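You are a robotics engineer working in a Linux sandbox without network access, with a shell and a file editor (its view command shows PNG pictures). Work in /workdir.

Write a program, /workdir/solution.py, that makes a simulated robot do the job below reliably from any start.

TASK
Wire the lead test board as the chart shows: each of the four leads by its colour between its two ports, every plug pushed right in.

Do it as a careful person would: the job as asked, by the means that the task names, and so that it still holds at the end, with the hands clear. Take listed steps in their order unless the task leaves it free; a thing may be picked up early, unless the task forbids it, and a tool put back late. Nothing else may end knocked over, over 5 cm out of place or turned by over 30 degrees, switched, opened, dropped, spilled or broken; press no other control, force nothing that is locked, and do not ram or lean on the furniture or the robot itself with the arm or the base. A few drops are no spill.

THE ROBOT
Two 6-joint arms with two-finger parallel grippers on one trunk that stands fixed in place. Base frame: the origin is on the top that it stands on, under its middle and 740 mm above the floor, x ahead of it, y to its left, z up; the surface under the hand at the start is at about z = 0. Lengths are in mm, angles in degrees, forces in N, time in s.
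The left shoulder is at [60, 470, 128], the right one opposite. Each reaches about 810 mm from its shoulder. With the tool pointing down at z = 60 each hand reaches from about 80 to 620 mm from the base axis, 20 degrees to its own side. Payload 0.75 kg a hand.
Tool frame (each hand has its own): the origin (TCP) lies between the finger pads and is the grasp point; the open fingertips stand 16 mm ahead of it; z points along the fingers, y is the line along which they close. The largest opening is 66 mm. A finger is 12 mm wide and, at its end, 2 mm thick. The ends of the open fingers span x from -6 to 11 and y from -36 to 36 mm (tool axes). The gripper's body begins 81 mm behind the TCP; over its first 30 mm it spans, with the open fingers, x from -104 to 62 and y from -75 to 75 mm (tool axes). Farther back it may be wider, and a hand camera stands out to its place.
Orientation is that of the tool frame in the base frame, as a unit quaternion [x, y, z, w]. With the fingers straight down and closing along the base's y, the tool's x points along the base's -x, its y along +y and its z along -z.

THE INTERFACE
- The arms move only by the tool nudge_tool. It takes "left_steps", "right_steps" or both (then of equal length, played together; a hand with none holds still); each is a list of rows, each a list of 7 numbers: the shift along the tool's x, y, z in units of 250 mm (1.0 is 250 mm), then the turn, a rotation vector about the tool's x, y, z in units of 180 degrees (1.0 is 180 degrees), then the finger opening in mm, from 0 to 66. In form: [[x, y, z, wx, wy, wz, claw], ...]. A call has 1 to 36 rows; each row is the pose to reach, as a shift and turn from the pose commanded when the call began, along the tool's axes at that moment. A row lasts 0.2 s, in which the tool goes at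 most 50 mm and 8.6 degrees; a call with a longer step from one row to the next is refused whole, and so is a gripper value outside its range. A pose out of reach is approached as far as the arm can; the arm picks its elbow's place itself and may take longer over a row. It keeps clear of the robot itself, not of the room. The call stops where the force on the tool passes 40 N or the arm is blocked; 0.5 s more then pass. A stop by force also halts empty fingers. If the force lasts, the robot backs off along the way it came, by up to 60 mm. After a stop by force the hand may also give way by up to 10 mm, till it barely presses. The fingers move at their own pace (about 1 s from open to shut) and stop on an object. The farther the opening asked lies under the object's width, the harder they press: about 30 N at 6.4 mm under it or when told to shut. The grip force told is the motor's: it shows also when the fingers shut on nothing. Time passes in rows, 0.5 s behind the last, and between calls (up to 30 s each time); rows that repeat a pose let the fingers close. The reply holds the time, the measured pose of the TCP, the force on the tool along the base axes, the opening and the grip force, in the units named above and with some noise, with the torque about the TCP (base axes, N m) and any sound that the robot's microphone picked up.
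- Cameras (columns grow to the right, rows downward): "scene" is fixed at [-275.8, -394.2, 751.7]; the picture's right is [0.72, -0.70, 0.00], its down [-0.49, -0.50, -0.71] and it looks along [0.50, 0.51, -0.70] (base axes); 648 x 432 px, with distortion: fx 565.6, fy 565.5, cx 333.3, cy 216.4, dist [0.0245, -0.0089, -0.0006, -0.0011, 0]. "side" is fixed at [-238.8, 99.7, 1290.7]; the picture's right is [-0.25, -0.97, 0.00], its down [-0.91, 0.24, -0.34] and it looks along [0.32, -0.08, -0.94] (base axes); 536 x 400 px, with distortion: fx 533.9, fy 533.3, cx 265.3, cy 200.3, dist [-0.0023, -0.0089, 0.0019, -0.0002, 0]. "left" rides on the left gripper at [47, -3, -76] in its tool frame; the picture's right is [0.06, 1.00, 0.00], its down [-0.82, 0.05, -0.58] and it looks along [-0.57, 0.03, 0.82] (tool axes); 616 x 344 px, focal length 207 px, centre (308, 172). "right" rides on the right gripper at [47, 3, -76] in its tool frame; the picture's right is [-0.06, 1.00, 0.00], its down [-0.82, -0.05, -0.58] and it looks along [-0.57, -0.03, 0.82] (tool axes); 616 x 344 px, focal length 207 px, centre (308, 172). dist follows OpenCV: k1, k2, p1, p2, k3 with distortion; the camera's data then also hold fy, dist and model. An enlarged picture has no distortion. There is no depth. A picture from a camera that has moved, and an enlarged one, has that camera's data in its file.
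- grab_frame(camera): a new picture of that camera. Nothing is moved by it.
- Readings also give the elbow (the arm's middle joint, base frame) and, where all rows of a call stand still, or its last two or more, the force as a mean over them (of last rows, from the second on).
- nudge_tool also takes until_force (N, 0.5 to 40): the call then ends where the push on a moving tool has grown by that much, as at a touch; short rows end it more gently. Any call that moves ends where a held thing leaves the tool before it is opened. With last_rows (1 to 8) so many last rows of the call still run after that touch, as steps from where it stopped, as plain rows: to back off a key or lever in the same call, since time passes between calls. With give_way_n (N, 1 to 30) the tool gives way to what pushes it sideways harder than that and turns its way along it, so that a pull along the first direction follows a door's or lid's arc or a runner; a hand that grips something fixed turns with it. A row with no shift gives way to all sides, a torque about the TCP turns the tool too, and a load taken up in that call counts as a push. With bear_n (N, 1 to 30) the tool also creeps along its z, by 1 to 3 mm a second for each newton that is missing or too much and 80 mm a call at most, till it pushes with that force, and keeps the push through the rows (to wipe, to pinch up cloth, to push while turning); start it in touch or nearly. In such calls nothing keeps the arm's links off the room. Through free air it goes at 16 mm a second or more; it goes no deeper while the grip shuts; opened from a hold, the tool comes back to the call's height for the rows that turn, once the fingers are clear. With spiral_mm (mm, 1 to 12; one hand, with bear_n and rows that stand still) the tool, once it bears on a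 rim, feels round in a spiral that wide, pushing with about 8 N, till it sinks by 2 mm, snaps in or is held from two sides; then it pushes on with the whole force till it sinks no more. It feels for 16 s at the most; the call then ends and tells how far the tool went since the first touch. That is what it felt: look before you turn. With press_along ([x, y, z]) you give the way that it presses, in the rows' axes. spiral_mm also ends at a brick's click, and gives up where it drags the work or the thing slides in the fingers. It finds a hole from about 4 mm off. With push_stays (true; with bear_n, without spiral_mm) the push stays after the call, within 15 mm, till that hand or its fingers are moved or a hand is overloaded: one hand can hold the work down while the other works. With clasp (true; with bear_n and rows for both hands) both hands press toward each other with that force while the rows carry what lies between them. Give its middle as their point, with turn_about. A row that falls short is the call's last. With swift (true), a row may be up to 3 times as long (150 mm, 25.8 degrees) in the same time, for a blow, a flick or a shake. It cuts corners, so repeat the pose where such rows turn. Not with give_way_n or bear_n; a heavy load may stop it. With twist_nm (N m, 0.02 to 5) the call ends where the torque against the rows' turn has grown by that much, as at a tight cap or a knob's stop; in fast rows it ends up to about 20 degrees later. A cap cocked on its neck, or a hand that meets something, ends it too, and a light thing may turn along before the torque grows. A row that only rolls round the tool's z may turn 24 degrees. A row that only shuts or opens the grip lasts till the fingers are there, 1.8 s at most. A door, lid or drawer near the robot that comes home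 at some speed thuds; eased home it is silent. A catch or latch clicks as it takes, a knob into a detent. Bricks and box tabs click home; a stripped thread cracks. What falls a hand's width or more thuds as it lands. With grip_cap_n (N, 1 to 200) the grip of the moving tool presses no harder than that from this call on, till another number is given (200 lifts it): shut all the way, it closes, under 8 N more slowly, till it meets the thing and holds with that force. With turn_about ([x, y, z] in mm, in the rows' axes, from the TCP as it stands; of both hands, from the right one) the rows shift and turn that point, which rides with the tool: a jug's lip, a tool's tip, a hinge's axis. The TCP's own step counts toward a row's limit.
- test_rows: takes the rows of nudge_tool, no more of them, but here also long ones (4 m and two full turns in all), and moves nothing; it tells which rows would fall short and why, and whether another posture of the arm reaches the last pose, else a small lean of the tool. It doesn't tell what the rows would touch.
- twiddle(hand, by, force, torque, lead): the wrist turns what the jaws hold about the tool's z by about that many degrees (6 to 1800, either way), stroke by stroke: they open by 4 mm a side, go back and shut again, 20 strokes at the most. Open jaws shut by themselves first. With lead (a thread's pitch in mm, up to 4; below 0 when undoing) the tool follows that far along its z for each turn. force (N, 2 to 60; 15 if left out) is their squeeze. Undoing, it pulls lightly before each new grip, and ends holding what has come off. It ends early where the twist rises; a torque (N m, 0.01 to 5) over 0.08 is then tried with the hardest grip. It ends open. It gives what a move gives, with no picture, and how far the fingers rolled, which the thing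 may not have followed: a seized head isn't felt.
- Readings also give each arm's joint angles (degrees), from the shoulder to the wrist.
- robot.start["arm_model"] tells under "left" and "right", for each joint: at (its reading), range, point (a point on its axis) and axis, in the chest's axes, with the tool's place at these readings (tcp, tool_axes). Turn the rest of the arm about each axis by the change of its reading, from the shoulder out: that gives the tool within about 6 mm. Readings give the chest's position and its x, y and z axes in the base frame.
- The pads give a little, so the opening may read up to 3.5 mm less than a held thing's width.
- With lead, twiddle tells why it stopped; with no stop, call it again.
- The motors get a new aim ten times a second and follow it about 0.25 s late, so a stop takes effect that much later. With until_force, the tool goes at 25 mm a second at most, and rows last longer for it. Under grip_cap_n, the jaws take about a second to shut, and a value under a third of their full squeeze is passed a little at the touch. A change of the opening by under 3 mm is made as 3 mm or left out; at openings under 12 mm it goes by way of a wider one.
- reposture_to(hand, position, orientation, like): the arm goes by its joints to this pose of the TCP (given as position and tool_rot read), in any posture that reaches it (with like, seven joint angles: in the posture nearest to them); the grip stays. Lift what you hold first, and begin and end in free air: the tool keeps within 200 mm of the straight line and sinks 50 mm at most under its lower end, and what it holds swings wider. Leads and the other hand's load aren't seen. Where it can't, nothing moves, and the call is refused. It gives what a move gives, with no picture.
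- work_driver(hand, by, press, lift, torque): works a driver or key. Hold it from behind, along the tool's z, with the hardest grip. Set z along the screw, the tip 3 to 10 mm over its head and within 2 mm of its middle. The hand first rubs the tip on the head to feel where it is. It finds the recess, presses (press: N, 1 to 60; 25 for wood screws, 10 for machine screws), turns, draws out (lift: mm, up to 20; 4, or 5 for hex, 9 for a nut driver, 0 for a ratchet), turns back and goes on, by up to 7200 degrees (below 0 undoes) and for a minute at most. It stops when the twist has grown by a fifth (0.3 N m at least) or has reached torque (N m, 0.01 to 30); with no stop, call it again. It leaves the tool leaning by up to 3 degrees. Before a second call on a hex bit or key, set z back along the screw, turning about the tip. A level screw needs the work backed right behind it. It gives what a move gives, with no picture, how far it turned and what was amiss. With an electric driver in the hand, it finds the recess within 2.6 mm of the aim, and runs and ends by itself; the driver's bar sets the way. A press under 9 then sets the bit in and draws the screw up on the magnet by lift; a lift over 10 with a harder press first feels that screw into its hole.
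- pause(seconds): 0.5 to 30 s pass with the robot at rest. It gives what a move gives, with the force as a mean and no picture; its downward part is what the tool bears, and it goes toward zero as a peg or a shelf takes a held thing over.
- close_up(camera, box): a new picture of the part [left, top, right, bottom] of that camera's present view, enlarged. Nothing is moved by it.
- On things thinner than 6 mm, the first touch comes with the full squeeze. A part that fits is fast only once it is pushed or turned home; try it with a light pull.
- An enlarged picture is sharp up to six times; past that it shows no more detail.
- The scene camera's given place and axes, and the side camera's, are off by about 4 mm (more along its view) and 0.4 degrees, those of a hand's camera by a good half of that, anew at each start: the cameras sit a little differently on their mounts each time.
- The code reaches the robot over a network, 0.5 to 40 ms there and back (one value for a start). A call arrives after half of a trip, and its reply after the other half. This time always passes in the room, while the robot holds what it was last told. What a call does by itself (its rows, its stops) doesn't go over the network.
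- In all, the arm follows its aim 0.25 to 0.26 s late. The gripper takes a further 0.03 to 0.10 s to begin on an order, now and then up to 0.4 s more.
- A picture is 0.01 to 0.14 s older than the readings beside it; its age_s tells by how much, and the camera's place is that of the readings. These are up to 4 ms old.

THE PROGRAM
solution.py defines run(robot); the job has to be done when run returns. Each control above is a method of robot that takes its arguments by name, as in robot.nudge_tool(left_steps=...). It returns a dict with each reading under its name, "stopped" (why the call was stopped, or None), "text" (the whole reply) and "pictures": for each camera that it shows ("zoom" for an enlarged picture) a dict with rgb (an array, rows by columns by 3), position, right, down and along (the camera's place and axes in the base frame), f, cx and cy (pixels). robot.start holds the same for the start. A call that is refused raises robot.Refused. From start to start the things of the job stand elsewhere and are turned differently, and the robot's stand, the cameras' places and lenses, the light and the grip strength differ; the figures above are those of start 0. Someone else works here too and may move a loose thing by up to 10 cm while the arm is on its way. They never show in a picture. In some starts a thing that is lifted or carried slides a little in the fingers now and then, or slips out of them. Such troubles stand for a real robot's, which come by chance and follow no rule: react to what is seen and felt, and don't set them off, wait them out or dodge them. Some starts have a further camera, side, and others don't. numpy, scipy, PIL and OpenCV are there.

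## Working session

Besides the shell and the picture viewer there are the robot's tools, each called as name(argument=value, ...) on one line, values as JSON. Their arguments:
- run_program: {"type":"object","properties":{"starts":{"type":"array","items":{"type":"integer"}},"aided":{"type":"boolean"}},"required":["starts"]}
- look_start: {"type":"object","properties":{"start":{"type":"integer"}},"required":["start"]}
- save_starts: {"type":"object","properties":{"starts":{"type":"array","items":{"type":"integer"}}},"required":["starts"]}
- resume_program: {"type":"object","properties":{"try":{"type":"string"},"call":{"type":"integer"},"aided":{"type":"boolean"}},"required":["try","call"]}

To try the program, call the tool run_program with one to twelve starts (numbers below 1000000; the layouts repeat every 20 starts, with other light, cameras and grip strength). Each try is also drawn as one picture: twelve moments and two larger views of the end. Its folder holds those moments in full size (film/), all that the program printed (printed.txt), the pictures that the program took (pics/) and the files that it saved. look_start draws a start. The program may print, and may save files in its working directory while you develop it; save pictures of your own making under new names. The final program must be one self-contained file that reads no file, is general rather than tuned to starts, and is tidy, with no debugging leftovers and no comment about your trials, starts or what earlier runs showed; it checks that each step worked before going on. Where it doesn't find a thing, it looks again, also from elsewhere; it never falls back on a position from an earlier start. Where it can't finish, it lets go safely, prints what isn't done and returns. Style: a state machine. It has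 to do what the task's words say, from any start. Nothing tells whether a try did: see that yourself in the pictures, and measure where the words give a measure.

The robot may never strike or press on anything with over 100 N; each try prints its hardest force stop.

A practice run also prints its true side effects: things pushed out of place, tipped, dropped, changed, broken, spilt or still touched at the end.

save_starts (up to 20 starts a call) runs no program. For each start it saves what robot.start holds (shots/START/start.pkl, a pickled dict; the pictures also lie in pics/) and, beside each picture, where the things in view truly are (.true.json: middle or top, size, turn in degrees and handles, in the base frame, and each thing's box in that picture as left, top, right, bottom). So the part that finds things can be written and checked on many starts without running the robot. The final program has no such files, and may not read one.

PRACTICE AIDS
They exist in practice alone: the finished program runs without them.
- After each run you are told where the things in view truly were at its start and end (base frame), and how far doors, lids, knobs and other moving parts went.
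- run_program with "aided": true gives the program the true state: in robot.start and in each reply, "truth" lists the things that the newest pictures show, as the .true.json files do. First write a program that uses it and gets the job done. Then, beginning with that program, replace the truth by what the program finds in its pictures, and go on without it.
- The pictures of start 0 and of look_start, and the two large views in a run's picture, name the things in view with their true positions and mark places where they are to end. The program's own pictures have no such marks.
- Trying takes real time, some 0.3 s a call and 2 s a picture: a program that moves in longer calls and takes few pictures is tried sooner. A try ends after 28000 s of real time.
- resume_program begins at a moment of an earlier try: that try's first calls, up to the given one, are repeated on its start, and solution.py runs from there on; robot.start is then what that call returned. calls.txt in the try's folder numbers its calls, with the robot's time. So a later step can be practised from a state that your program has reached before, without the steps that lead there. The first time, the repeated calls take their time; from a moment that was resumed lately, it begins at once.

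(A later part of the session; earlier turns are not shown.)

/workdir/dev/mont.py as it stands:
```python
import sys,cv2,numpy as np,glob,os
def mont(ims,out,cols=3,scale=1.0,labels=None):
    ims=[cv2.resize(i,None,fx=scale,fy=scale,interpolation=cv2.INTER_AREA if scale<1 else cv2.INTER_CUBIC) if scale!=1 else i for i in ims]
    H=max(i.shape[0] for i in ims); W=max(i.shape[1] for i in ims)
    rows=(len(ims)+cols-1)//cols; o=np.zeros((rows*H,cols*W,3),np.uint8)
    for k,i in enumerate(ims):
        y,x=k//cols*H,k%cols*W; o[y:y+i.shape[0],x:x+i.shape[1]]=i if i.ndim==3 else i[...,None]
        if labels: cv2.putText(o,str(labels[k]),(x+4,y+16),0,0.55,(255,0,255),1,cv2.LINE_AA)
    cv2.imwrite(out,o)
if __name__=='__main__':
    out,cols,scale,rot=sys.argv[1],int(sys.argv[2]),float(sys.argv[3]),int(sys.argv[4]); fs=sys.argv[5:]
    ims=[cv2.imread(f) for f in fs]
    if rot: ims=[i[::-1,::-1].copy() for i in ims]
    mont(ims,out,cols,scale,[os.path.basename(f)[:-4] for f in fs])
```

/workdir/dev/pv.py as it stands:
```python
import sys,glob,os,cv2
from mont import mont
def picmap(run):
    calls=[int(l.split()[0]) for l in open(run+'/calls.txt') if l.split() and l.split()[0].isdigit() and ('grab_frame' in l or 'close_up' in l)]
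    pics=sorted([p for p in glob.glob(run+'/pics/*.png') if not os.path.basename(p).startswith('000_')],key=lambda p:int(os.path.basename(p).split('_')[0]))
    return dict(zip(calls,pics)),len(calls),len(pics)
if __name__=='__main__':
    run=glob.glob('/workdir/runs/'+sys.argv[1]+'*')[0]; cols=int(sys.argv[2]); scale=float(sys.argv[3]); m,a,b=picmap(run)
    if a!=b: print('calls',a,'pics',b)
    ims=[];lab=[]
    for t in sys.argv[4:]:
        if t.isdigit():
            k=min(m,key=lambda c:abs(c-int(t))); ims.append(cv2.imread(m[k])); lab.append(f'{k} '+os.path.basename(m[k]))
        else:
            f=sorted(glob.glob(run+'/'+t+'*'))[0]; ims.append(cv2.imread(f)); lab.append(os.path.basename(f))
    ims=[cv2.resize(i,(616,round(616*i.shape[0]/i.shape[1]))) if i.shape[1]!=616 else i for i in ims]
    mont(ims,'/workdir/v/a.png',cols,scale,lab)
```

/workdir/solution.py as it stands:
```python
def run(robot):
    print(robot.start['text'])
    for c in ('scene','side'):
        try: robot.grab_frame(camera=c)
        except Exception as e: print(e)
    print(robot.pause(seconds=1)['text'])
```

View /workdir/v/a.png

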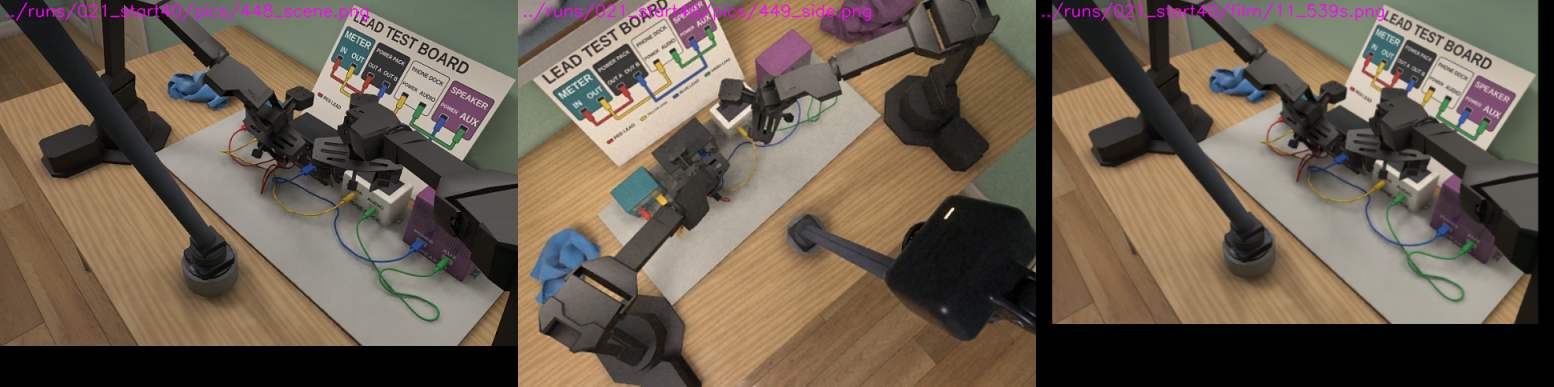

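```bash
cd /workdir/dev; grep "red" ../runs/020_start40/log.txt | cut -c1-170 | tail -22; python pv.py 020_start40 3 0.85 372 380 387 389 392 400
```

```text
[136]     measured blue narrow (10,68,13) -90 m0.94
[154]     measured blue narrow (-0,-72,13) -76 m0.93
[192]     measured blue wide (-49,61,13) -84 m0.85
[197]     measured blue wide (-48,62,13) -84 m0.92
[231]     measured yellow barrel (-87,70,14) -90 m0.93
[267]     measured yellow wide (-135,69,13) -73 m0.85
[297] == choose -> APPROACH POWER PACK OUT A red wide (-130,-70,13) 90 m1.01 right direct=False [-130.  -72.   27.] z[ 0.    0.24 -0.97] t=399.4
[303]     measured red wide (-131,-69,13) 90 m0.90
[303] == approach -> GRASP POWER PACK OUT A red wide (-131,-69,13) 90 m0.90 right direct=False [-131.  -71.   27.] z[ 0.    0.24 -0.97] t=406.3
[314] == set_down -> CHOOSE red wide (-80,0,13) 45 m0.70 t=423.2
[314] == choose -> APPROACH METER IN red narrow (-86,-68,13) 90 m1.00 right direct=False [-86. -72.  27.] z[ 0.    0.34 -0.94] t=423.2
[319]     measured red narrow (-87,-68,13) 95 m0.95
[319] == approach -> GRASP METER IN red narrow (-87,-68,13) 95 m0.95 right direct=False [-86. -71.  27.] z[-0.03  0.34 -0.94] t=427.3
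[330] == set_down -> CHOOSE red narrow (-80,75,13) 45 m0.70 t=444.1
[330] == choose -> APPROACH METER IN red narrow (-80,75,13) 45 m0.70 left direct=True [-83.  72.  27.] z[ 0.24  0.24 -0.94] t=444.1
[336]     measured red narrow (-79,74,13) 54 m0.98
[336] == approach -> GRASP METER IN red narrow (-79,74,13) 54 m0.98 left direct=True [-81.  71.  27.] z[ 0.2   0.28 -0.94] t=451.6
[382] == choose -> APPROACH POWER PACK OUT A red wide (-80,0,13) 45 m0.70 left direct=True [-83.  -3.  27.] z[ 0.24  0.24 -0.94] t=512.8
[387]     measured red wide (-84,18,13) -9 m0.84
[387] == choose -> APPROACH POWER PACK OUT A red wide (-84,18,13) -9 m0.84 left direct=True [-85.  18.  27.] z[ 0.34 -0.05 -0.94] t=517.0
[392]     measured red wide (-84,18,13) -9 m0.90
[392] == approach -> GRASP POWER PACK OUT A red wide (-84,18,13) -9 m0.90 left direct=True [-85.  18.  27.] z[ 0.34 -0.05 -0.94] t=521.5
```

View /workdir/v/a.png

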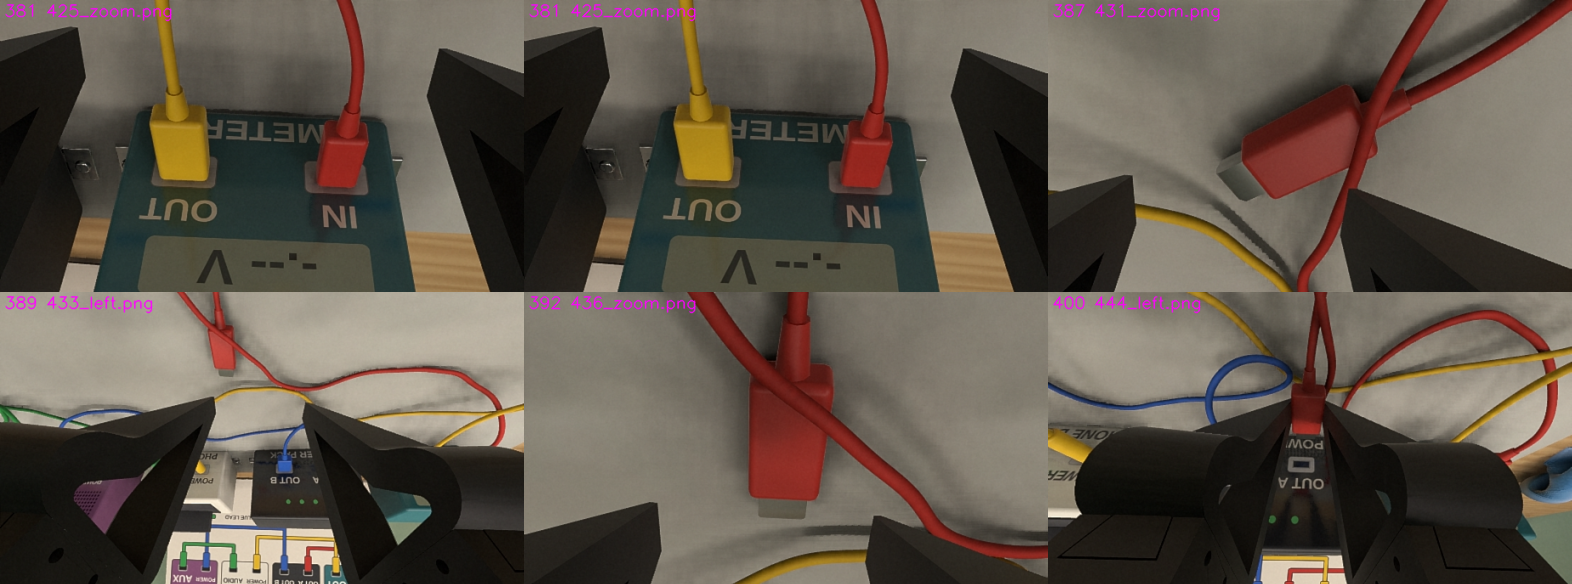

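```bash
cd /workdir/runs; for d in 017* 019* 020*; do grep -B1 -A3 "lower False" $d/log.txt | grep "approach ->\|lower False\|held True" | sed 's/.*GRASP//; s/direct=//; s/^\[[0-9]*\] *//' | tr -s ' ' | tr '\n' ' ' | sed "s/ SPEAKER\| PHONE\| METER\| POWER PACK/\n$d &/g"; done | cut -c1-210; echo; echo ---; grep -h -A1 "approach -> GRASP SPEAKER POWER blue narrow (1" 017*/log.txt 019*/log.txt 020*/log.txt | grep -v "^--" | sed 's/.*narrow//; s/^\[[0-9]*\] *//' | paste - - | grep "lower True" | cut -c1-150
```

```text
017_start3  SPEAKER POWER blue narrow (10,68,13) -90 m0.92 left False [10. 67. 26.] z[ 0. -0.1 -0.99] t=141.9 lower False [ 0.92 -1.62 5.65] held True [-1.86 -0.26 -2.14] [ -0.68 -12.67 -0.34] 0.85 0.88 1.03 
017_start6  SPEAKER POWER blue narrow (10,68,13) -89 m0.91 left False [ 8. 73. 28.] z[ 0.12 -0.34 -0.93] t=157.6 lower False [ 1.67 -3.8 3.38] held True [-3.6 0.17 -5.17] [-5.04 0.92 0.83] 0.78 0.72 0.90 
017_start6  PHONE DOCK POWER yellow barrel (-88,71,14) -90 m0.95 right True [-88. 73. 27.] z[ 0. -0.24 -0.97] t=288.8 lower False [1.11 1.96 5.35] held True [ 2.81 -0.07 -2.16] [-0. -7.01 0.01] 0.77 0.80 0.88 
019_start22  SPEAKER POWER blue narrow (10,68,13) -90 m0.93 left False [ 8. 72. 28.] z[ 0.12 -0.34 -0.93] t=141.2 lower False [ 0.24 -2.59 3.62] held True [-2.39 -0.22 -5.53] [-5.61 0.79 -0.03] 0.77 0.75 1.16 
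019_start27  SPEAKER POWER blue narrow (10,68,13) -89 m0.90 left False [ 8. 73. 28.] z[ 0.12 -0.34 -0.93] t=157.1 lower False [ 2.25 -0.74 2.75] held True [ 0.84 -0.33 -4.18] [-4.26 0.55 -0.23] 0.78 0.79 0.98 
019_start29  PHONE DOCK POWER yellow barrel (-79,25,14) -76 m0.99 right True [-80. 29. 27.] z[ 0.08 -0.33 -0.94] t=304.4 lower False [-0.1 3.16 3.82] held True [ 3.89 -0.21 -3.1 ] [ 0. -1.09 -0.17] 0.76 0.79 0.
019_start31  SPEAKER POWER blue narrow (10,68,13) -89 m0.87 left False [ 8. 72. 28.] z[ 0.12 -0.34 -0.93] t=145.2 lower False [ 2.79 -0.93 3.58] held True [-0.93 -0.39 -5.24] [-4.64 0.61 -0.37] 0.79 0.82 0.88 
019_start32  SPEAKER AUX green jack (10,-70,14) 90 m0.94 right True [ 10. -73. 27.] z[ 0. 0.34 -0.94] t=45.8 lower False [0.99 1.94 3.04] held True [-0.48 -0.13 -2.96] [-0. 0.31 -0.24] 0.76 0.75 1.16 
019_start32  PHONE DOCK AUDIO green jack (-34,-69,14) 90 m0.84 right True [-34. -73. 27.] z[-0. 0.34 -0.94] t=120.0 lower False [0.81 1.25 2.79] held True [-1.39 -0.16 -2.7 ] [-0. -0.06 -0.31] 0.75 0.73 0.49 
019_start32  SPEAKER POWER blue narrow (10,67,13) -90 m0.88 left False [ 9. 71. 28.] z[ 0.12 -0.34 -0.93] t=190.9 lower False [ 0.2 -1.28 3.32] held True [ 0.31 -0.57 -6.85] [-6.78 -0.27 -1.28] 0.78 0.86 1.55 
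019_start33  SPEAKER POWER blue narrow (10,69,13) -89 m0.86 left False [ 8. 73. 28.] z[ 0.12 -0.34 -0.93] t=141.1 lower False [ 1.79 -2.21 2.57] held True [-0.08 -0.15 -4.07] [-3.06 0.97 -0.31] 0.80 0.79 1.31 
019_start35  SPEAKER POWER blue narrow (10,69,13) -89 m0.94 left False [ 8. 73. 28.] z[ 0.12 -0.34 -0.93] t=149.3 lower False [ 1.19 -0.59 2.9 ] held True [ 0.79 -0.83 -4.52] [-6.1 0.67 -1.42] 0.79 0.80 1.91 
020_start43  SPEAKER POWER blue narrow (10,68,13) -90 m0.92 left False [10. 68. 26.] z[ 0. -0.1 -0.99] t=75.9 lower False [ 2.49 -1.34 5.29] held True [-1.26 0.14 -1.77] [ -0.89 -12.13 0.42] 0.80 0.82 1.25 
020_start44  SPEAKER POWER blue narrow (10,68,13) -90 m0.95 left False [ 8. 72. 28.] z[ 0.12 -0.34 -0.93] t=178.2 lower False [ 0.13 -0.24 3.39] held True [ 0.07 -0.42 -5.33] [-5.71 0.56 -0.14] 0.76 0.80 1.36 
020_start46  SPEAKER POWER blue narrow (10,69,13) -89 m0.89 left False [ 8. 73. 28.] z[ 0.12 -0.34 -0.93] t=191.2 lower False [ 1.06 -2.56 3.74] held True [-1.64 -0.38 -5.64] [-3.77 1.07 -0.43] 0.80 0.82 0.79 
020_start54  SPEAKER POWER blue narrow (10,68,13) -89 m0.91 left False [ 8. 72. 28.] z[ 0.12 -0.34 -0.93] t=183.8 lower False [ 3.48 -1.01 2.63] held True [-1.04 -0.42 -4.31] [-4.74 0.96 -0.11] 0.76 0.75 1.00 
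020_start57  SPEAKER POWER blue narrow (10,67,13) -90 m0.93 left False [ 8. 72. 28.] z[ 0.12 -0.34 -0.93] t=215.6 lower False [ 1.66 -1.01 3.06] held True [-1.47 -0.18 -4.9 ] [-3.91 0.58 -0.3 ] 0.78 0.75 0.82 
020_start58  SPEAKER POWER blue narrow (10,69,13) -90 m0.89 left False [ 8. 73. 28.] z[ 0.12 -0.34 -0.93] t=182.2 lower False [-0.38 -0.86 2.79] held True [ 0. -0.34 -4.82] [-5.78 0.93 -0.12] 0.79 0.78 1.36 

---
 (10,67,13) -90 m0.83 left direct=False [ 8. 70. 28.] z[ 0.12 -0.24 -0.96] t=140.0	lower True [-0.48 -1.33  0.25]
 (10,68,13) -89 m0.86 left direct=False [ 8. 70. 28.] z[ 0.12 -0.24 -0.96] t=146.8	lower True [ 0.95 -0.18  1.03]
 (10,68,13) -90 m0.90 left direct=False [ 8. 70. 28.] z[ 0.12 -0.24 -0.96] t=145.1	lower True [ 0.23 -0.02  0.59]
 (1,-49,13) -75 m0.94 right direct=True [  0. -45.  27.] z[ 0.09 -0.33 -0.94] t=182.9	lower True [ 0.02  0.5  -0.57]
 (10,67,13) -89 m0.85 left direct=False [ 9. 69. 28.] z[ 0.12 -0.24 -0.96] t=148.6	lower True [ 0.45 -0.42  0.66]
 (10,67,13) -90 m0.94 left direct=False [ 8. 69. 28.] z[ 0.12 -0.24 -0.96] t=143.3	lower True [-0.16 -0.07  0.37]
 (1,-101,13) -88 m0.92 right direct=True [  1. -97.  27.] z[ 0.01 -0.34 -0.94] t=171.9	lower True [ 1.16 -1.09 -0.44]
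 (1,-77,13) -89 m0.99 right direct=True [  1. -73.  27.] z[ 0.   -0.34 -0.94] t=175.2	lower True [-1.11  0.88 -0.2 ]
 (10,68,13) -90 m0.94 left direct=False [ 8. 70. 28.] z[ 0.12 -0.24 -0.96] t=186.9	lower True [1.31 0.65 0.22]
 (10,68,13) -89 m0.89 left direct=False [ 8. 70. 28.] z[ 0.12 -0.24 -0.96] t=191.7	lower True [ 0.2  -1.5   0.28]
 (10,62,13) -87 m0.95 left direct=False [ 8. 66. 28.] z[ 0.13 -0.33 -0.93] t=210.2	lower True [ 1.95 -0.89  2.21]
 (1,-73,13) -90 m0.88 right direct=True [  1. -69.  27.] z[ 0.   -0.34 -0.94] t=236.6	lower True [-0.75 -0.    0.18]
```

```bash
cd /workdir/dev; ls; wc -l p_*.py; cat build.sh; cat p_head.py p_arm.py
```

```text
PL.pkl
V3.pkl
V4.pkl
V5.pkl
a2.py
a3.py
ba1.py
ba2.py
ba3.py
ba4.py
ba_model.py
build.sh
cal1.py
cal2.py
chartset.py
dbg.py
dk1.py
dk2.py
dk3.py
dk4.py
dl.py
e1.py
e2.py
e3.py
e4.py
e5.py
e9.py
explib.py
fing1.py
g1.py
hc.py
kin.py
lag1.py
lag2.py
lag3.py
lag4.py
lag5.py
lag6.py
mont.py
odd.sh
off.py
p_arm.py
p_board.py
p_fit.py
p_geom.py
p_head.py
p_plan.py
p_plug.py
p_see.py
p_task.py
plug1.py
plug2.py
pv.py
rect0.py
st1.py
st2.py
st3.py
st4.py
st5.py
st6.py
t_board.py
t_chart.py
t_chart2.py
t_col.py
t_odd.py
t_plan.py
t_seat.py
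t_see.py
top.py
trace.py
x1.py
x2.py
x3.py
x4.py
x5.py
x6.py
x7.py
x8.py
xl.py
  337 p_arm.py
   91 p_board.py
  230 p_fit.py
   79 p_geom.py
   20 p_head.py
  177 p_plan.py
   84 p_plug.py
  157 p_see.py
  536 p_task.py
 1711 total
#!/bin/bash
# build.sh [experiment.py]
cd /workdir/dev
fs=""; for f in p_head p_geom p_fit p_board p_plug p_arm p_see p_plan p_task; do [ -f $f.py ] && fs="$fs $f.py"; done
if [ -n "$1" ]; then cat $fs dbg.py "$@" > ../solution.py; else cat $fs | sed -e :a -e '/^\n*$/{$d;N;ba' -e '}' > ../solution.py; fi
python -m py_compile ../solution.py && wc -l ../solution.py
"""Wires the lead test board as its chart shows.

The board, the plugs and the fingers are measured by fitting their outlines to pictures. One hand
holds the board down while the other pushes a plug home. A plug that its hand can't bring to the
port is set down within the other hand's reach. The class Job at the end is the state machine.
"""
import copy
import itertools
import math
from collections import Counter, namedtuple
from enum import Enum

import cv2
import numpy as np
from scipy.linalg import expm
from scipy.spatial.transform import Rotation

PIXEL_SHIFT = -0.5      # pixel centres lie at half numbers in the cameras' data


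# ---------------------------------------------------------------- one arm with its camera
# Hand frame: the tool frame as the camera sees the fingers.

JOINT_AXES = (2, 1, 1, 0, 1, 0)
LAST_LINK_TO_TOOL = np.array([[0, 0, 1.0], [0, 1, 0], [-1, 0, 0]])
DOWN = np.diag([-1.0, 1, -1])
FINGER_END, FINGER_NEAR, FINGER_FAR = 16.0, 8.2, -1.8       # corners of a fingertip in the hand frame
FINGER_BULGE = np.array([[18, 23, -31], [29.5, 22, -48], [29.5, 25, -52], [26, 27.5, -55.5], [21, 27.5, -60], [16, 29, -73]])
FINGERTIP = np.array([FINGER_NEAR, 0, FINGER_END])
FULL_OPENING, TRAVEL_HEIGHT = 66.0, 85.0
JOINT_STIFFNESS = 1000 * np.array([150, 170, 230, 54, 80, 10.0])        # N mm for each radian
POSE_NOISE = spread(0.25, 0.08) ** 2


def finger_corners(opening, side):
    """Up the far edge, the tip's far and near corner, its outer corner, up the outer edge, and the knuckle."""
    corners = np.array([[-14.4, 3.45, -20], [FINGER_FAR, 0, FINGER_END], [FINGER_NEAR, 0, FINGER_END],
                        [FINGER_NEAR, 1.7, FINGER_END], [12.4, 11.0, -5], [12.9, 12.2, -7.5]])
    return (corners + [0, opening / 2, 0]) * [1, side, 1]


def finger_outline(opening):
    parts = []
    for side in (1, -1):
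        far_up, far, near, outer, outer_up, _ = finger_corners(opening, side)
        parts += [(line_points(near, far, 10)[1:-1], far - near, [0, -side, 0], DARK, 0.05),
                  (line_points(far, far_up, 17)[1:], far_up - far, [0, -side, 0], DARK, 0.05),
                  (line_points(outer, outer_up, 17)[1:], outer_up - outer, [0.8, 0, 0.6], DARK, 0.05)]
    return Outline(parts)


def hand_rotation(yaw, tilt):
    """Fingers down, leaning by `tilt` toward the heading `yaw`; the camera looks the same way."""
    return rot(2, yaw) @ rot(1, -tilt) @ DOWN


def hand_pose(x, y, z, yaw, tilt):
    """A pose of the hand on the board; the angles are in degrees."""
    return frame((x, y, z), hand_rotation(math.radians(yaw), math.radians(tilt)))


class Arm:
    """Knows where its camera truly is on the board, and moves frames that ride with that camera.

    The readings are corrected by a model (joint offsets, their drift with posture, the camera's
    mount, the board's place) that is refitted to every picture of the board. The commands lead the
    aim by the sag and the friction band of each joint.
    """

    def __init__(self, rig, side, share):
        self.rig, self.side, self.share, self.board = rig, side, share, rig.board
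        self.sign = 1 if side == "left" else -1
        start = rig.robot.start
        points = np.array(start["arm_model"][side]["point"])
        self.shoulder = points[1] + start["chest position"]
        upper, fore, hand = np.linalg.norm(np.diff([*points[[1, 3, 5]], start["arm_model"][side]["tcp"]], axis=0), axis=1)
        self.links = (0, upper, fore, 0, 0, hand)
        tool = self.read_pose(start)
        self.mount = inv(tool) @ Picture(start["pictures"][side]).pose
        self.hand = inv(self.mount)                     # the hand in the camera's frame
        self.joints = self.solve(tool)
        self.home = self.solve(frame((self.board[0, 3] - 40, 100 * self.sign, 50), hand_rotation(0, 0.3)))
        self.slack = np.zeros(6)                        # where each command lies in its friction band, -1 to 1
        self.command = self.joints + self.lead(self.joints, self.slack)
        self.opening = self.width = start[f"{side}_gripper_width"]

    # -- kinematics

    def read_pose(self, reply):
        return frame(reply[f"{self.side}_position"], Rotation.from_quat(reply[f"{self.side}_tool_rot"]).as_matrix())

    def chain(self, joints):
        """The tool's pose and each joint's twist, in the base frame."""
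        rotation, position, points, axes = np.eye(3), self.shoulder, [], []
        for angle, axis, length in zip(joints, JOINT_AXES, self.links):
            points.append(position)
            axes.append(rotation[:, axis])
            rotation = rotation @ rot(axis, angle)
            position = position + rotation[:, 0] * length
        return frame(position, rotation @ LAST_LINK_TO_TOOL), np.c_[np.cross(points, axes), axes].T

    def solve(self, tool):
        _, upper, fore, _, _, hand = self.links
        wrist = tool[:3, 3] - hand * tool[:3, 2] - self.shoulder
        elbow = math.acos(np.clip((wrist @ wrist - upper ** 2 - fore ** 2) / (2 * upper * fore), -1, 1))
        waist = math.atan2(wrist[1], wrist[0])
        shoulder = -math.atan2(wrist[2], math.hypot(*wrist[:2])) - math.atan2(fore * math.sin(elbow), upper + fore * math.cos(elbow))
        rest = (rot(2, waist) @ rot(1, shoulder + elbow)).T @ tool[:3, :3] @ LAST_LINK_TO_TOOL.T
        return np.array([waist, shoulder, elbow, math.atan2(rest[1, 0], -rest[2, 0]),
                         math.acos(np.clip(rest[0, 0], -1, 1)), math.atan2(rest[0, 1], rest[0, 2])])

    @staticmethod
    def margin(joints):
        """Degrees to the nearest end of the joint ranges that the arm works well in."""
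        _, shoulder, elbow, roll, bend, spin = np.degrees(joints)
        return min(-11 - shoulder, elbow - 16, 155 - elbow, 110 - abs(roll), bend - 18, 123 - bend, 168 - abs(spin))

    # -- where the camera truly is

    @property
    def error(self):
        return self.rig.error[self.share]

    def offsets(self, joints):
        return self.error[:6] + self.error[6:42].reshape(6, 6) @ (joints - self.home)

    def board_in_base(self):
        return self.board @ small(self.error[48:])

    def camera(self, joints=None, with_gain=False):
        """The camera in the board frame; `with_gain` adds how the model's errors move it."""
        joints = self.joints if joints is None else joints
        tool, twists = self.chain(joints + self.offsets(joints))
        in_base = tool @ self.mount @ small(self.error[42:48])
        pose = inv(self.board_in_base()) @ in_base
        if not with_gain:
            return pose
        twists = adjoint(inv(in_base)) @ twists
        return pose, np.c_[twists, np.kron(twists, joints - self.home), np.eye(6), -adjoint(inv(pose))]

    def joints_for(self, pose, part):
        """The readings at which `part` (given in the camera's frame) has this pose on the board."""
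        in_base = self.board_in_base() @ pose @ inv(part)
        true = self.solve(in_base @ inv(self.mount @ small(self.error[42:48])))
        return true - self.offsets(true - self.offsets(true))

    def where(self, part):
        return self.camera() @ part

    def camera_spread(self):
        gain = self.camera(with_gain=True)[1]
        return root(2 * gain @ self.rig.doubt[self.share, self.share] @ gain.T + 4 * POSE_NOISE)

    # -- pictures

    def picture(self, around=None, zoom=1.0, mask_fingers=True):
        """A picture of the hand's camera; with `zoom`, enlarged round a point given in the camera's frame."""
        if zoom == 1:
            data = self.rig.robot.grab_frame(camera=self.side)["pictures"][self.side]
        else:
            lens = self.rig.robot.start["pictures"][self.side]
            size = np.array(lens["rgb"].shape[1::-1])
            half = size / zoom / 2
            middle = np.clip(around[:2] / max(around[2], 1) * lens["f"] + [lens["cx"], lens["cy"]], half, size - half)
            data = self.rig.robot.close_up(camera=self.side, box=np.r_[middle - half, middle + half].tolist())["pictures"]["zoom"]
        picture = Picture(data)
        if mask_fingers:
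            self.mask_fingers(picture)
        return picture

    def mask_fingers(self, picture):
        for side in (1, -1):
            far_up, far, near, outer, _, knuckle = finger_corners(self.width, side)
            bulge = (FINGER_BULGE + [0, self.width / 2, 0]) * [1, side, 1]
            pixels = picture.project(apply(self.hand, [far + 2.1 * (far_up - far), far, near, outer, knuckle, *bulge]))
            cv2.fillPoly(picture.hidden, [np.rint(pixels).astype(np.int32)], 255)

    def see_board(self, pictures, least=25):
        """Fits the board to the pictures and learns from it, also if it has slid a little.

        Gives True if that worked, None if the pictures look away from it, and False if it isn't where it was.
        """
        pose, own = inv(self.camera()), self.camera_spread()
        fit = Fit(pictures, board_outline, pose, own)
        if len(fit.good) < 2 * least:
            return None
        if fit.support < 0.75 or fit.surprise > 3.5:
            loose = Fit(pictures, board_outline, pose, np.c_[own, adjoint(pose) @ spread((8, 8, 0), (0, 0, 1.5))])
            if loose.matched > (0.9 if fit.surprise > 3.5 else 1.15) * fit.matched and loose.support > 0.7:
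                self.rig.loosen(8, 1.5)
                fit = loose
        if fit.support < 0.55 or fit.surprise > 6:
            return False
        self.rig.learn(self, fit)
        return True

    def see_fingers(self):
        """Measures where the open fingers stand in the camera's frame."""
        picture = self.picture(apply(self.hand, [3, 0, 8]), 3.0, mask_fingers=False)
        fit = Fit([picture], lambda *_: finger_outline(self.width), self.hand, adjoint(self.hand) @ spread(2.5, 0.05))
        if fit.support < 0.75:
            return False
        self.hand = fit.pose
        return True

    # -- motion

    def lead(self, joints, slack):
        """How far the command must lie ahead of each joint, for gravity and for friction."""
        tool, twists = self.chain(joints)
        lever = -(twists[2] + np.cross(twists[3:].T, tool[:3, 3])[:, 2]) / 500
        fore = self.links[2] * math.cos(joints[1] + joints[2]) / 500
        shoulder, elbow = (lever[1] + fore + self.links[1] * math.cos(joints[1]) / 500) / 2, (lever[2] + fore) / 2
        sag = [0, 0.17 - 1.57 * shoulder, 0.4 - 1.36 * elbow, -1.08 * lever[3], 0.08 - 0.92 * lever[4], 0]
        band = [0.16, 0.3 + 0.83 * shoulder, 0.42, 0.13, 0.19, 0.17]
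        return np.radians(sag + slack * np.array(band))

    def note(self, reply, command=None, touching=False):
        """Takes in a reading. In free air, and after a stop, the command is reckoned anew from where the joints stand."""
        joints, command = self.solve(self.read_pose(reply)), self.command if command is None else command
        band = self.lead(joints, 1) - self.lead(joints, 0)
        moved, slack = joints - self.joints, (command - joints - self.lead(joints, 0)) / band
        slid = (np.abs(moved) > np.radians(0.12)) & (moved * slack > 0) & (np.abs(command - self.command) > 1e-6)
        self.slack = np.zeros(6) if reply["stopped"] else np.where(slid, np.sign(moved), np.clip(slack, -1, 1))
        self.joints, self.width = joints, reply[f"{self.side}_gripper_width"]
        self.command = command if touching and not reply["stopped"] else joints + self.lead(joints, self.slack)

    def course(self, goals, part, pace):
        """Joint readings along straight lines through the goals; headings turn the way that the wrist allows."""
        here, path = self.where(part), [self.joints]
        board = self.board_in_base()
        for goal in goals:
            turns = []
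            for pose in (here, goal):
                hand = board[:3, :3] @ pose[:3, :3] @ part[:3, :3].T @ self.hand[:3, :3]
                outward = apply(board, pose[:3, 3]) - self.shoulder
                bearing = math.atan2(outward[1], outward[0])
                turns.append(bearing + wrap(math.atan2(-hand[0, 1], hand[1, 1]) - bearing))
            turn = turns[1] - turns[0]
            rest = step_of(frame(rotation=here[:3, :3].T @ rot(2, -turn) @ goal[:3, :3]))
            shift = goal[:3, 3] - here[:3, 3]
            count = math.ceil(max(np.linalg.norm(shift), 230 * (abs(turn) + np.linalg.norm(rest)), 0.01) / pace)
            for share in np.arange(1, count + 1) / count:
                rotation = rot(2, share * turn) @ here[:3, :3] @ small(share * rest)[:3, :3]
                path.append(self.joints_for(frame(here[:3, 3] + share * shift, rotation), part))
            here = goal

    def send(self, commands, opening=None, touching=False):
        """Sends joint commands as rows of tool steps; False if the robot stopped the move."""
        self.opening = self.opening if opening is None else opening
        steps, last = [], self.command
        for command in commands:
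            step = step_of(inv(self.chain(last)[0]) @ self.chain(command)[0])
            count = math.ceil(max(np.linalg.norm(step[:3]) / 44, np.degrees(np.linalg.norm(step[3:])) / 7.8, 1e-3))
            steps += [last + (command - last) * share for share in np.arange(1, count + 1) / count]
            last = command
        for first in range(0, len(steps), 36):
            chunk, origin = steps[first:first + 36], inv(self.chain(self.command)[0])
            rows = [[*(step_of(origin @ self.chain(step)[0]) / ([250] * 3 + [np.pi] * 3)).tolist(), float(self.opening)]
                    for step in chunk]
            reply = self.rig.robot.nudge_tool(**{f"{self.side}_steps": rows})
            self.rig.note(reply, self, chunk[-1], touching)
            if reply["stopped"]:
                return False
        return True

    def move(self, goals, part, pace=22.0, opening=None):
        """Carries `part` through the goals at `pace` mm a row; tells whether it got there."""
        path, commands, slack = self.course(goals, part, pace), [], self.slack
        for index in range(1, len(path)):
            way = path[min(index + 1, len(path) - 1)] - path[max(index - 3, 0)]
            slack = np.where(np.abs(way) > np.radians(0.05), np.sign(way), slack)
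            commands.append(path[index] + self.lead(path[index], slack))
        return self.send(commands + commands[-1:], opening) and distance(self.where(part), goals[-1]) < 12

    def travel(self, goal, part, opening=None):
        """Goes up clear of the plugs and cords, across, and down to the goal."""
        goals = [lifted(pose, TRAVEL_HEIGHT - pose[2, 3]) for pose in (self.where(part), goal) if pose[2, 3] < TRAVEL_HEIGHT]
        arrived = self.move(goals + [goal], part, 22 if 6 < self.width < 22 else 32, opening)
        return arrived or (not self.rig.reply["stopped"] and self.move([goal], part))

    def lower(self, goal):
        """Brings the hand slowly down to the goal; False if something under the fingers keeps it above."""
        for allowance in (5.0, 2.5, 2.5):
            self.move([goal], self.hand, pace=3.5)
            here = self.where(self.hand)
            if self.rig.reply["stopped"] or here[2, 3] > goal[2, 3] + allowance:
                return False
            if distance(here, goal) < 1.6:
                break
        return True

    def press(self, goal, part, force):
        """Goes to the goal in one stroke, and winds the soft joints up to bear there with this force (board axes)."""
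        path = self.course([goal], part, 4.0)
        way = path[-1] - path[0]
        slack = np.sign(way) * (np.abs(way) > np.radians(0.05))
        commands = [joints + self.lead(joints, slack) for joints in path]
        tool, twists = self.chain(path[-1])
        force = self.board[:3, :3] @ force
        last = commands[-1] + twists.T @ np.r_[force, np.cross((tool @ self.mount @ part)[:3, 3], force)] / JOINT_STIFFNESS
        commands = [self.command] + commands[1:-1]
        return self.send(commands[1:] + [(commands[-1] + last) / 2, last], touching=True)

    def grip(self, opening):
        return self.send([self.command] * 6, opening, touching=True)

    @property
    def force(self):
        return np.array(self.rig.reply[f"{self.side}_force"])


class Rig:
    """The robot with its two arms and the error model of their readings."""

    def __init__(self, robot, board):
        self.robot, self.reply, self.board = robot, robot.start, board
        self.snapped = False                            # a plug was heard to snap in
        each = np.r_[np.radians([2.0] * 6 + [0.35] * 36), np.diag(spread(2.2, 0.3)), np.diag(spread(2, 0.25))]
        self.error, self.doubt, self.sightings = np.zeros(108), np.diag(np.tile(each, 2) ** 2), []
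        self.loosen(7, 0.7)
        self.arms = [Arm(self, "left", slice(0, 54)), Arm(self, "right", slice(54, 108))]

    def loosen(self, shift, turn, step=np.zeros(6)):
        """Allows for the board having slid by `step`, give or take `shift` mm and `turn` degrees."""
        both = np.vstack([np.zeros((48, 6)), np.eye(6)] * 2)
        slide = both @ spread((shift, shift, 0), (0, 0, turn))
        self.error, self.doubt = self.error + both @ step, self.doubt + slide @ slide.T
        self.prior, self.sightings = (self.error, np.linalg.inv(self.doubt)), []

    def learn(self, arm, fit):
        """Refits the error model to all sightings since the board last slid, this one included."""
        information = fit.information @ np.linalg.inv(np.eye(6) + POSE_NOISE @ fit.information)
        self.sightings.append([arm, arm.joints, fit.pose, information, 1.0])
        for _ in range(2):
            normal, pull = self.prior[1].copy(), self.prior[1] @ (self.prior[0] - self.error)
            for sighting in self.sightings:
                arm, joints, seen, information, trust = sighting
                pose, gain = arm.camera(joints, with_gain=True)
                miss = -step_of(seen @ pose)
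                normal[arm.share, arm.share] += trust * gain.T @ information @ gain
                pull[arm.share] += trust * gain.T @ information @ miss
                if sighting is not self.sightings[-1]:
                    sighting[4] = 1 / (1 + miss @ information @ miss / 25)
            self.doubt = np.linalg.inv(normal)
            self.error = self.error + self.doubt @ pull

    def note(self, reply, mover=None, command=None, touching=False):
        self.reply, self.snapped = reply, (self.snapped or "snap" in reply["text"]) and "pop" not in reply["text"]
        for arm in self.arms:
            arm.note(reply, *((command, touching) if arm is mover else (None, True)))

    def other(self, arm):
        return self.arms[arm is self.arms[0]]
```

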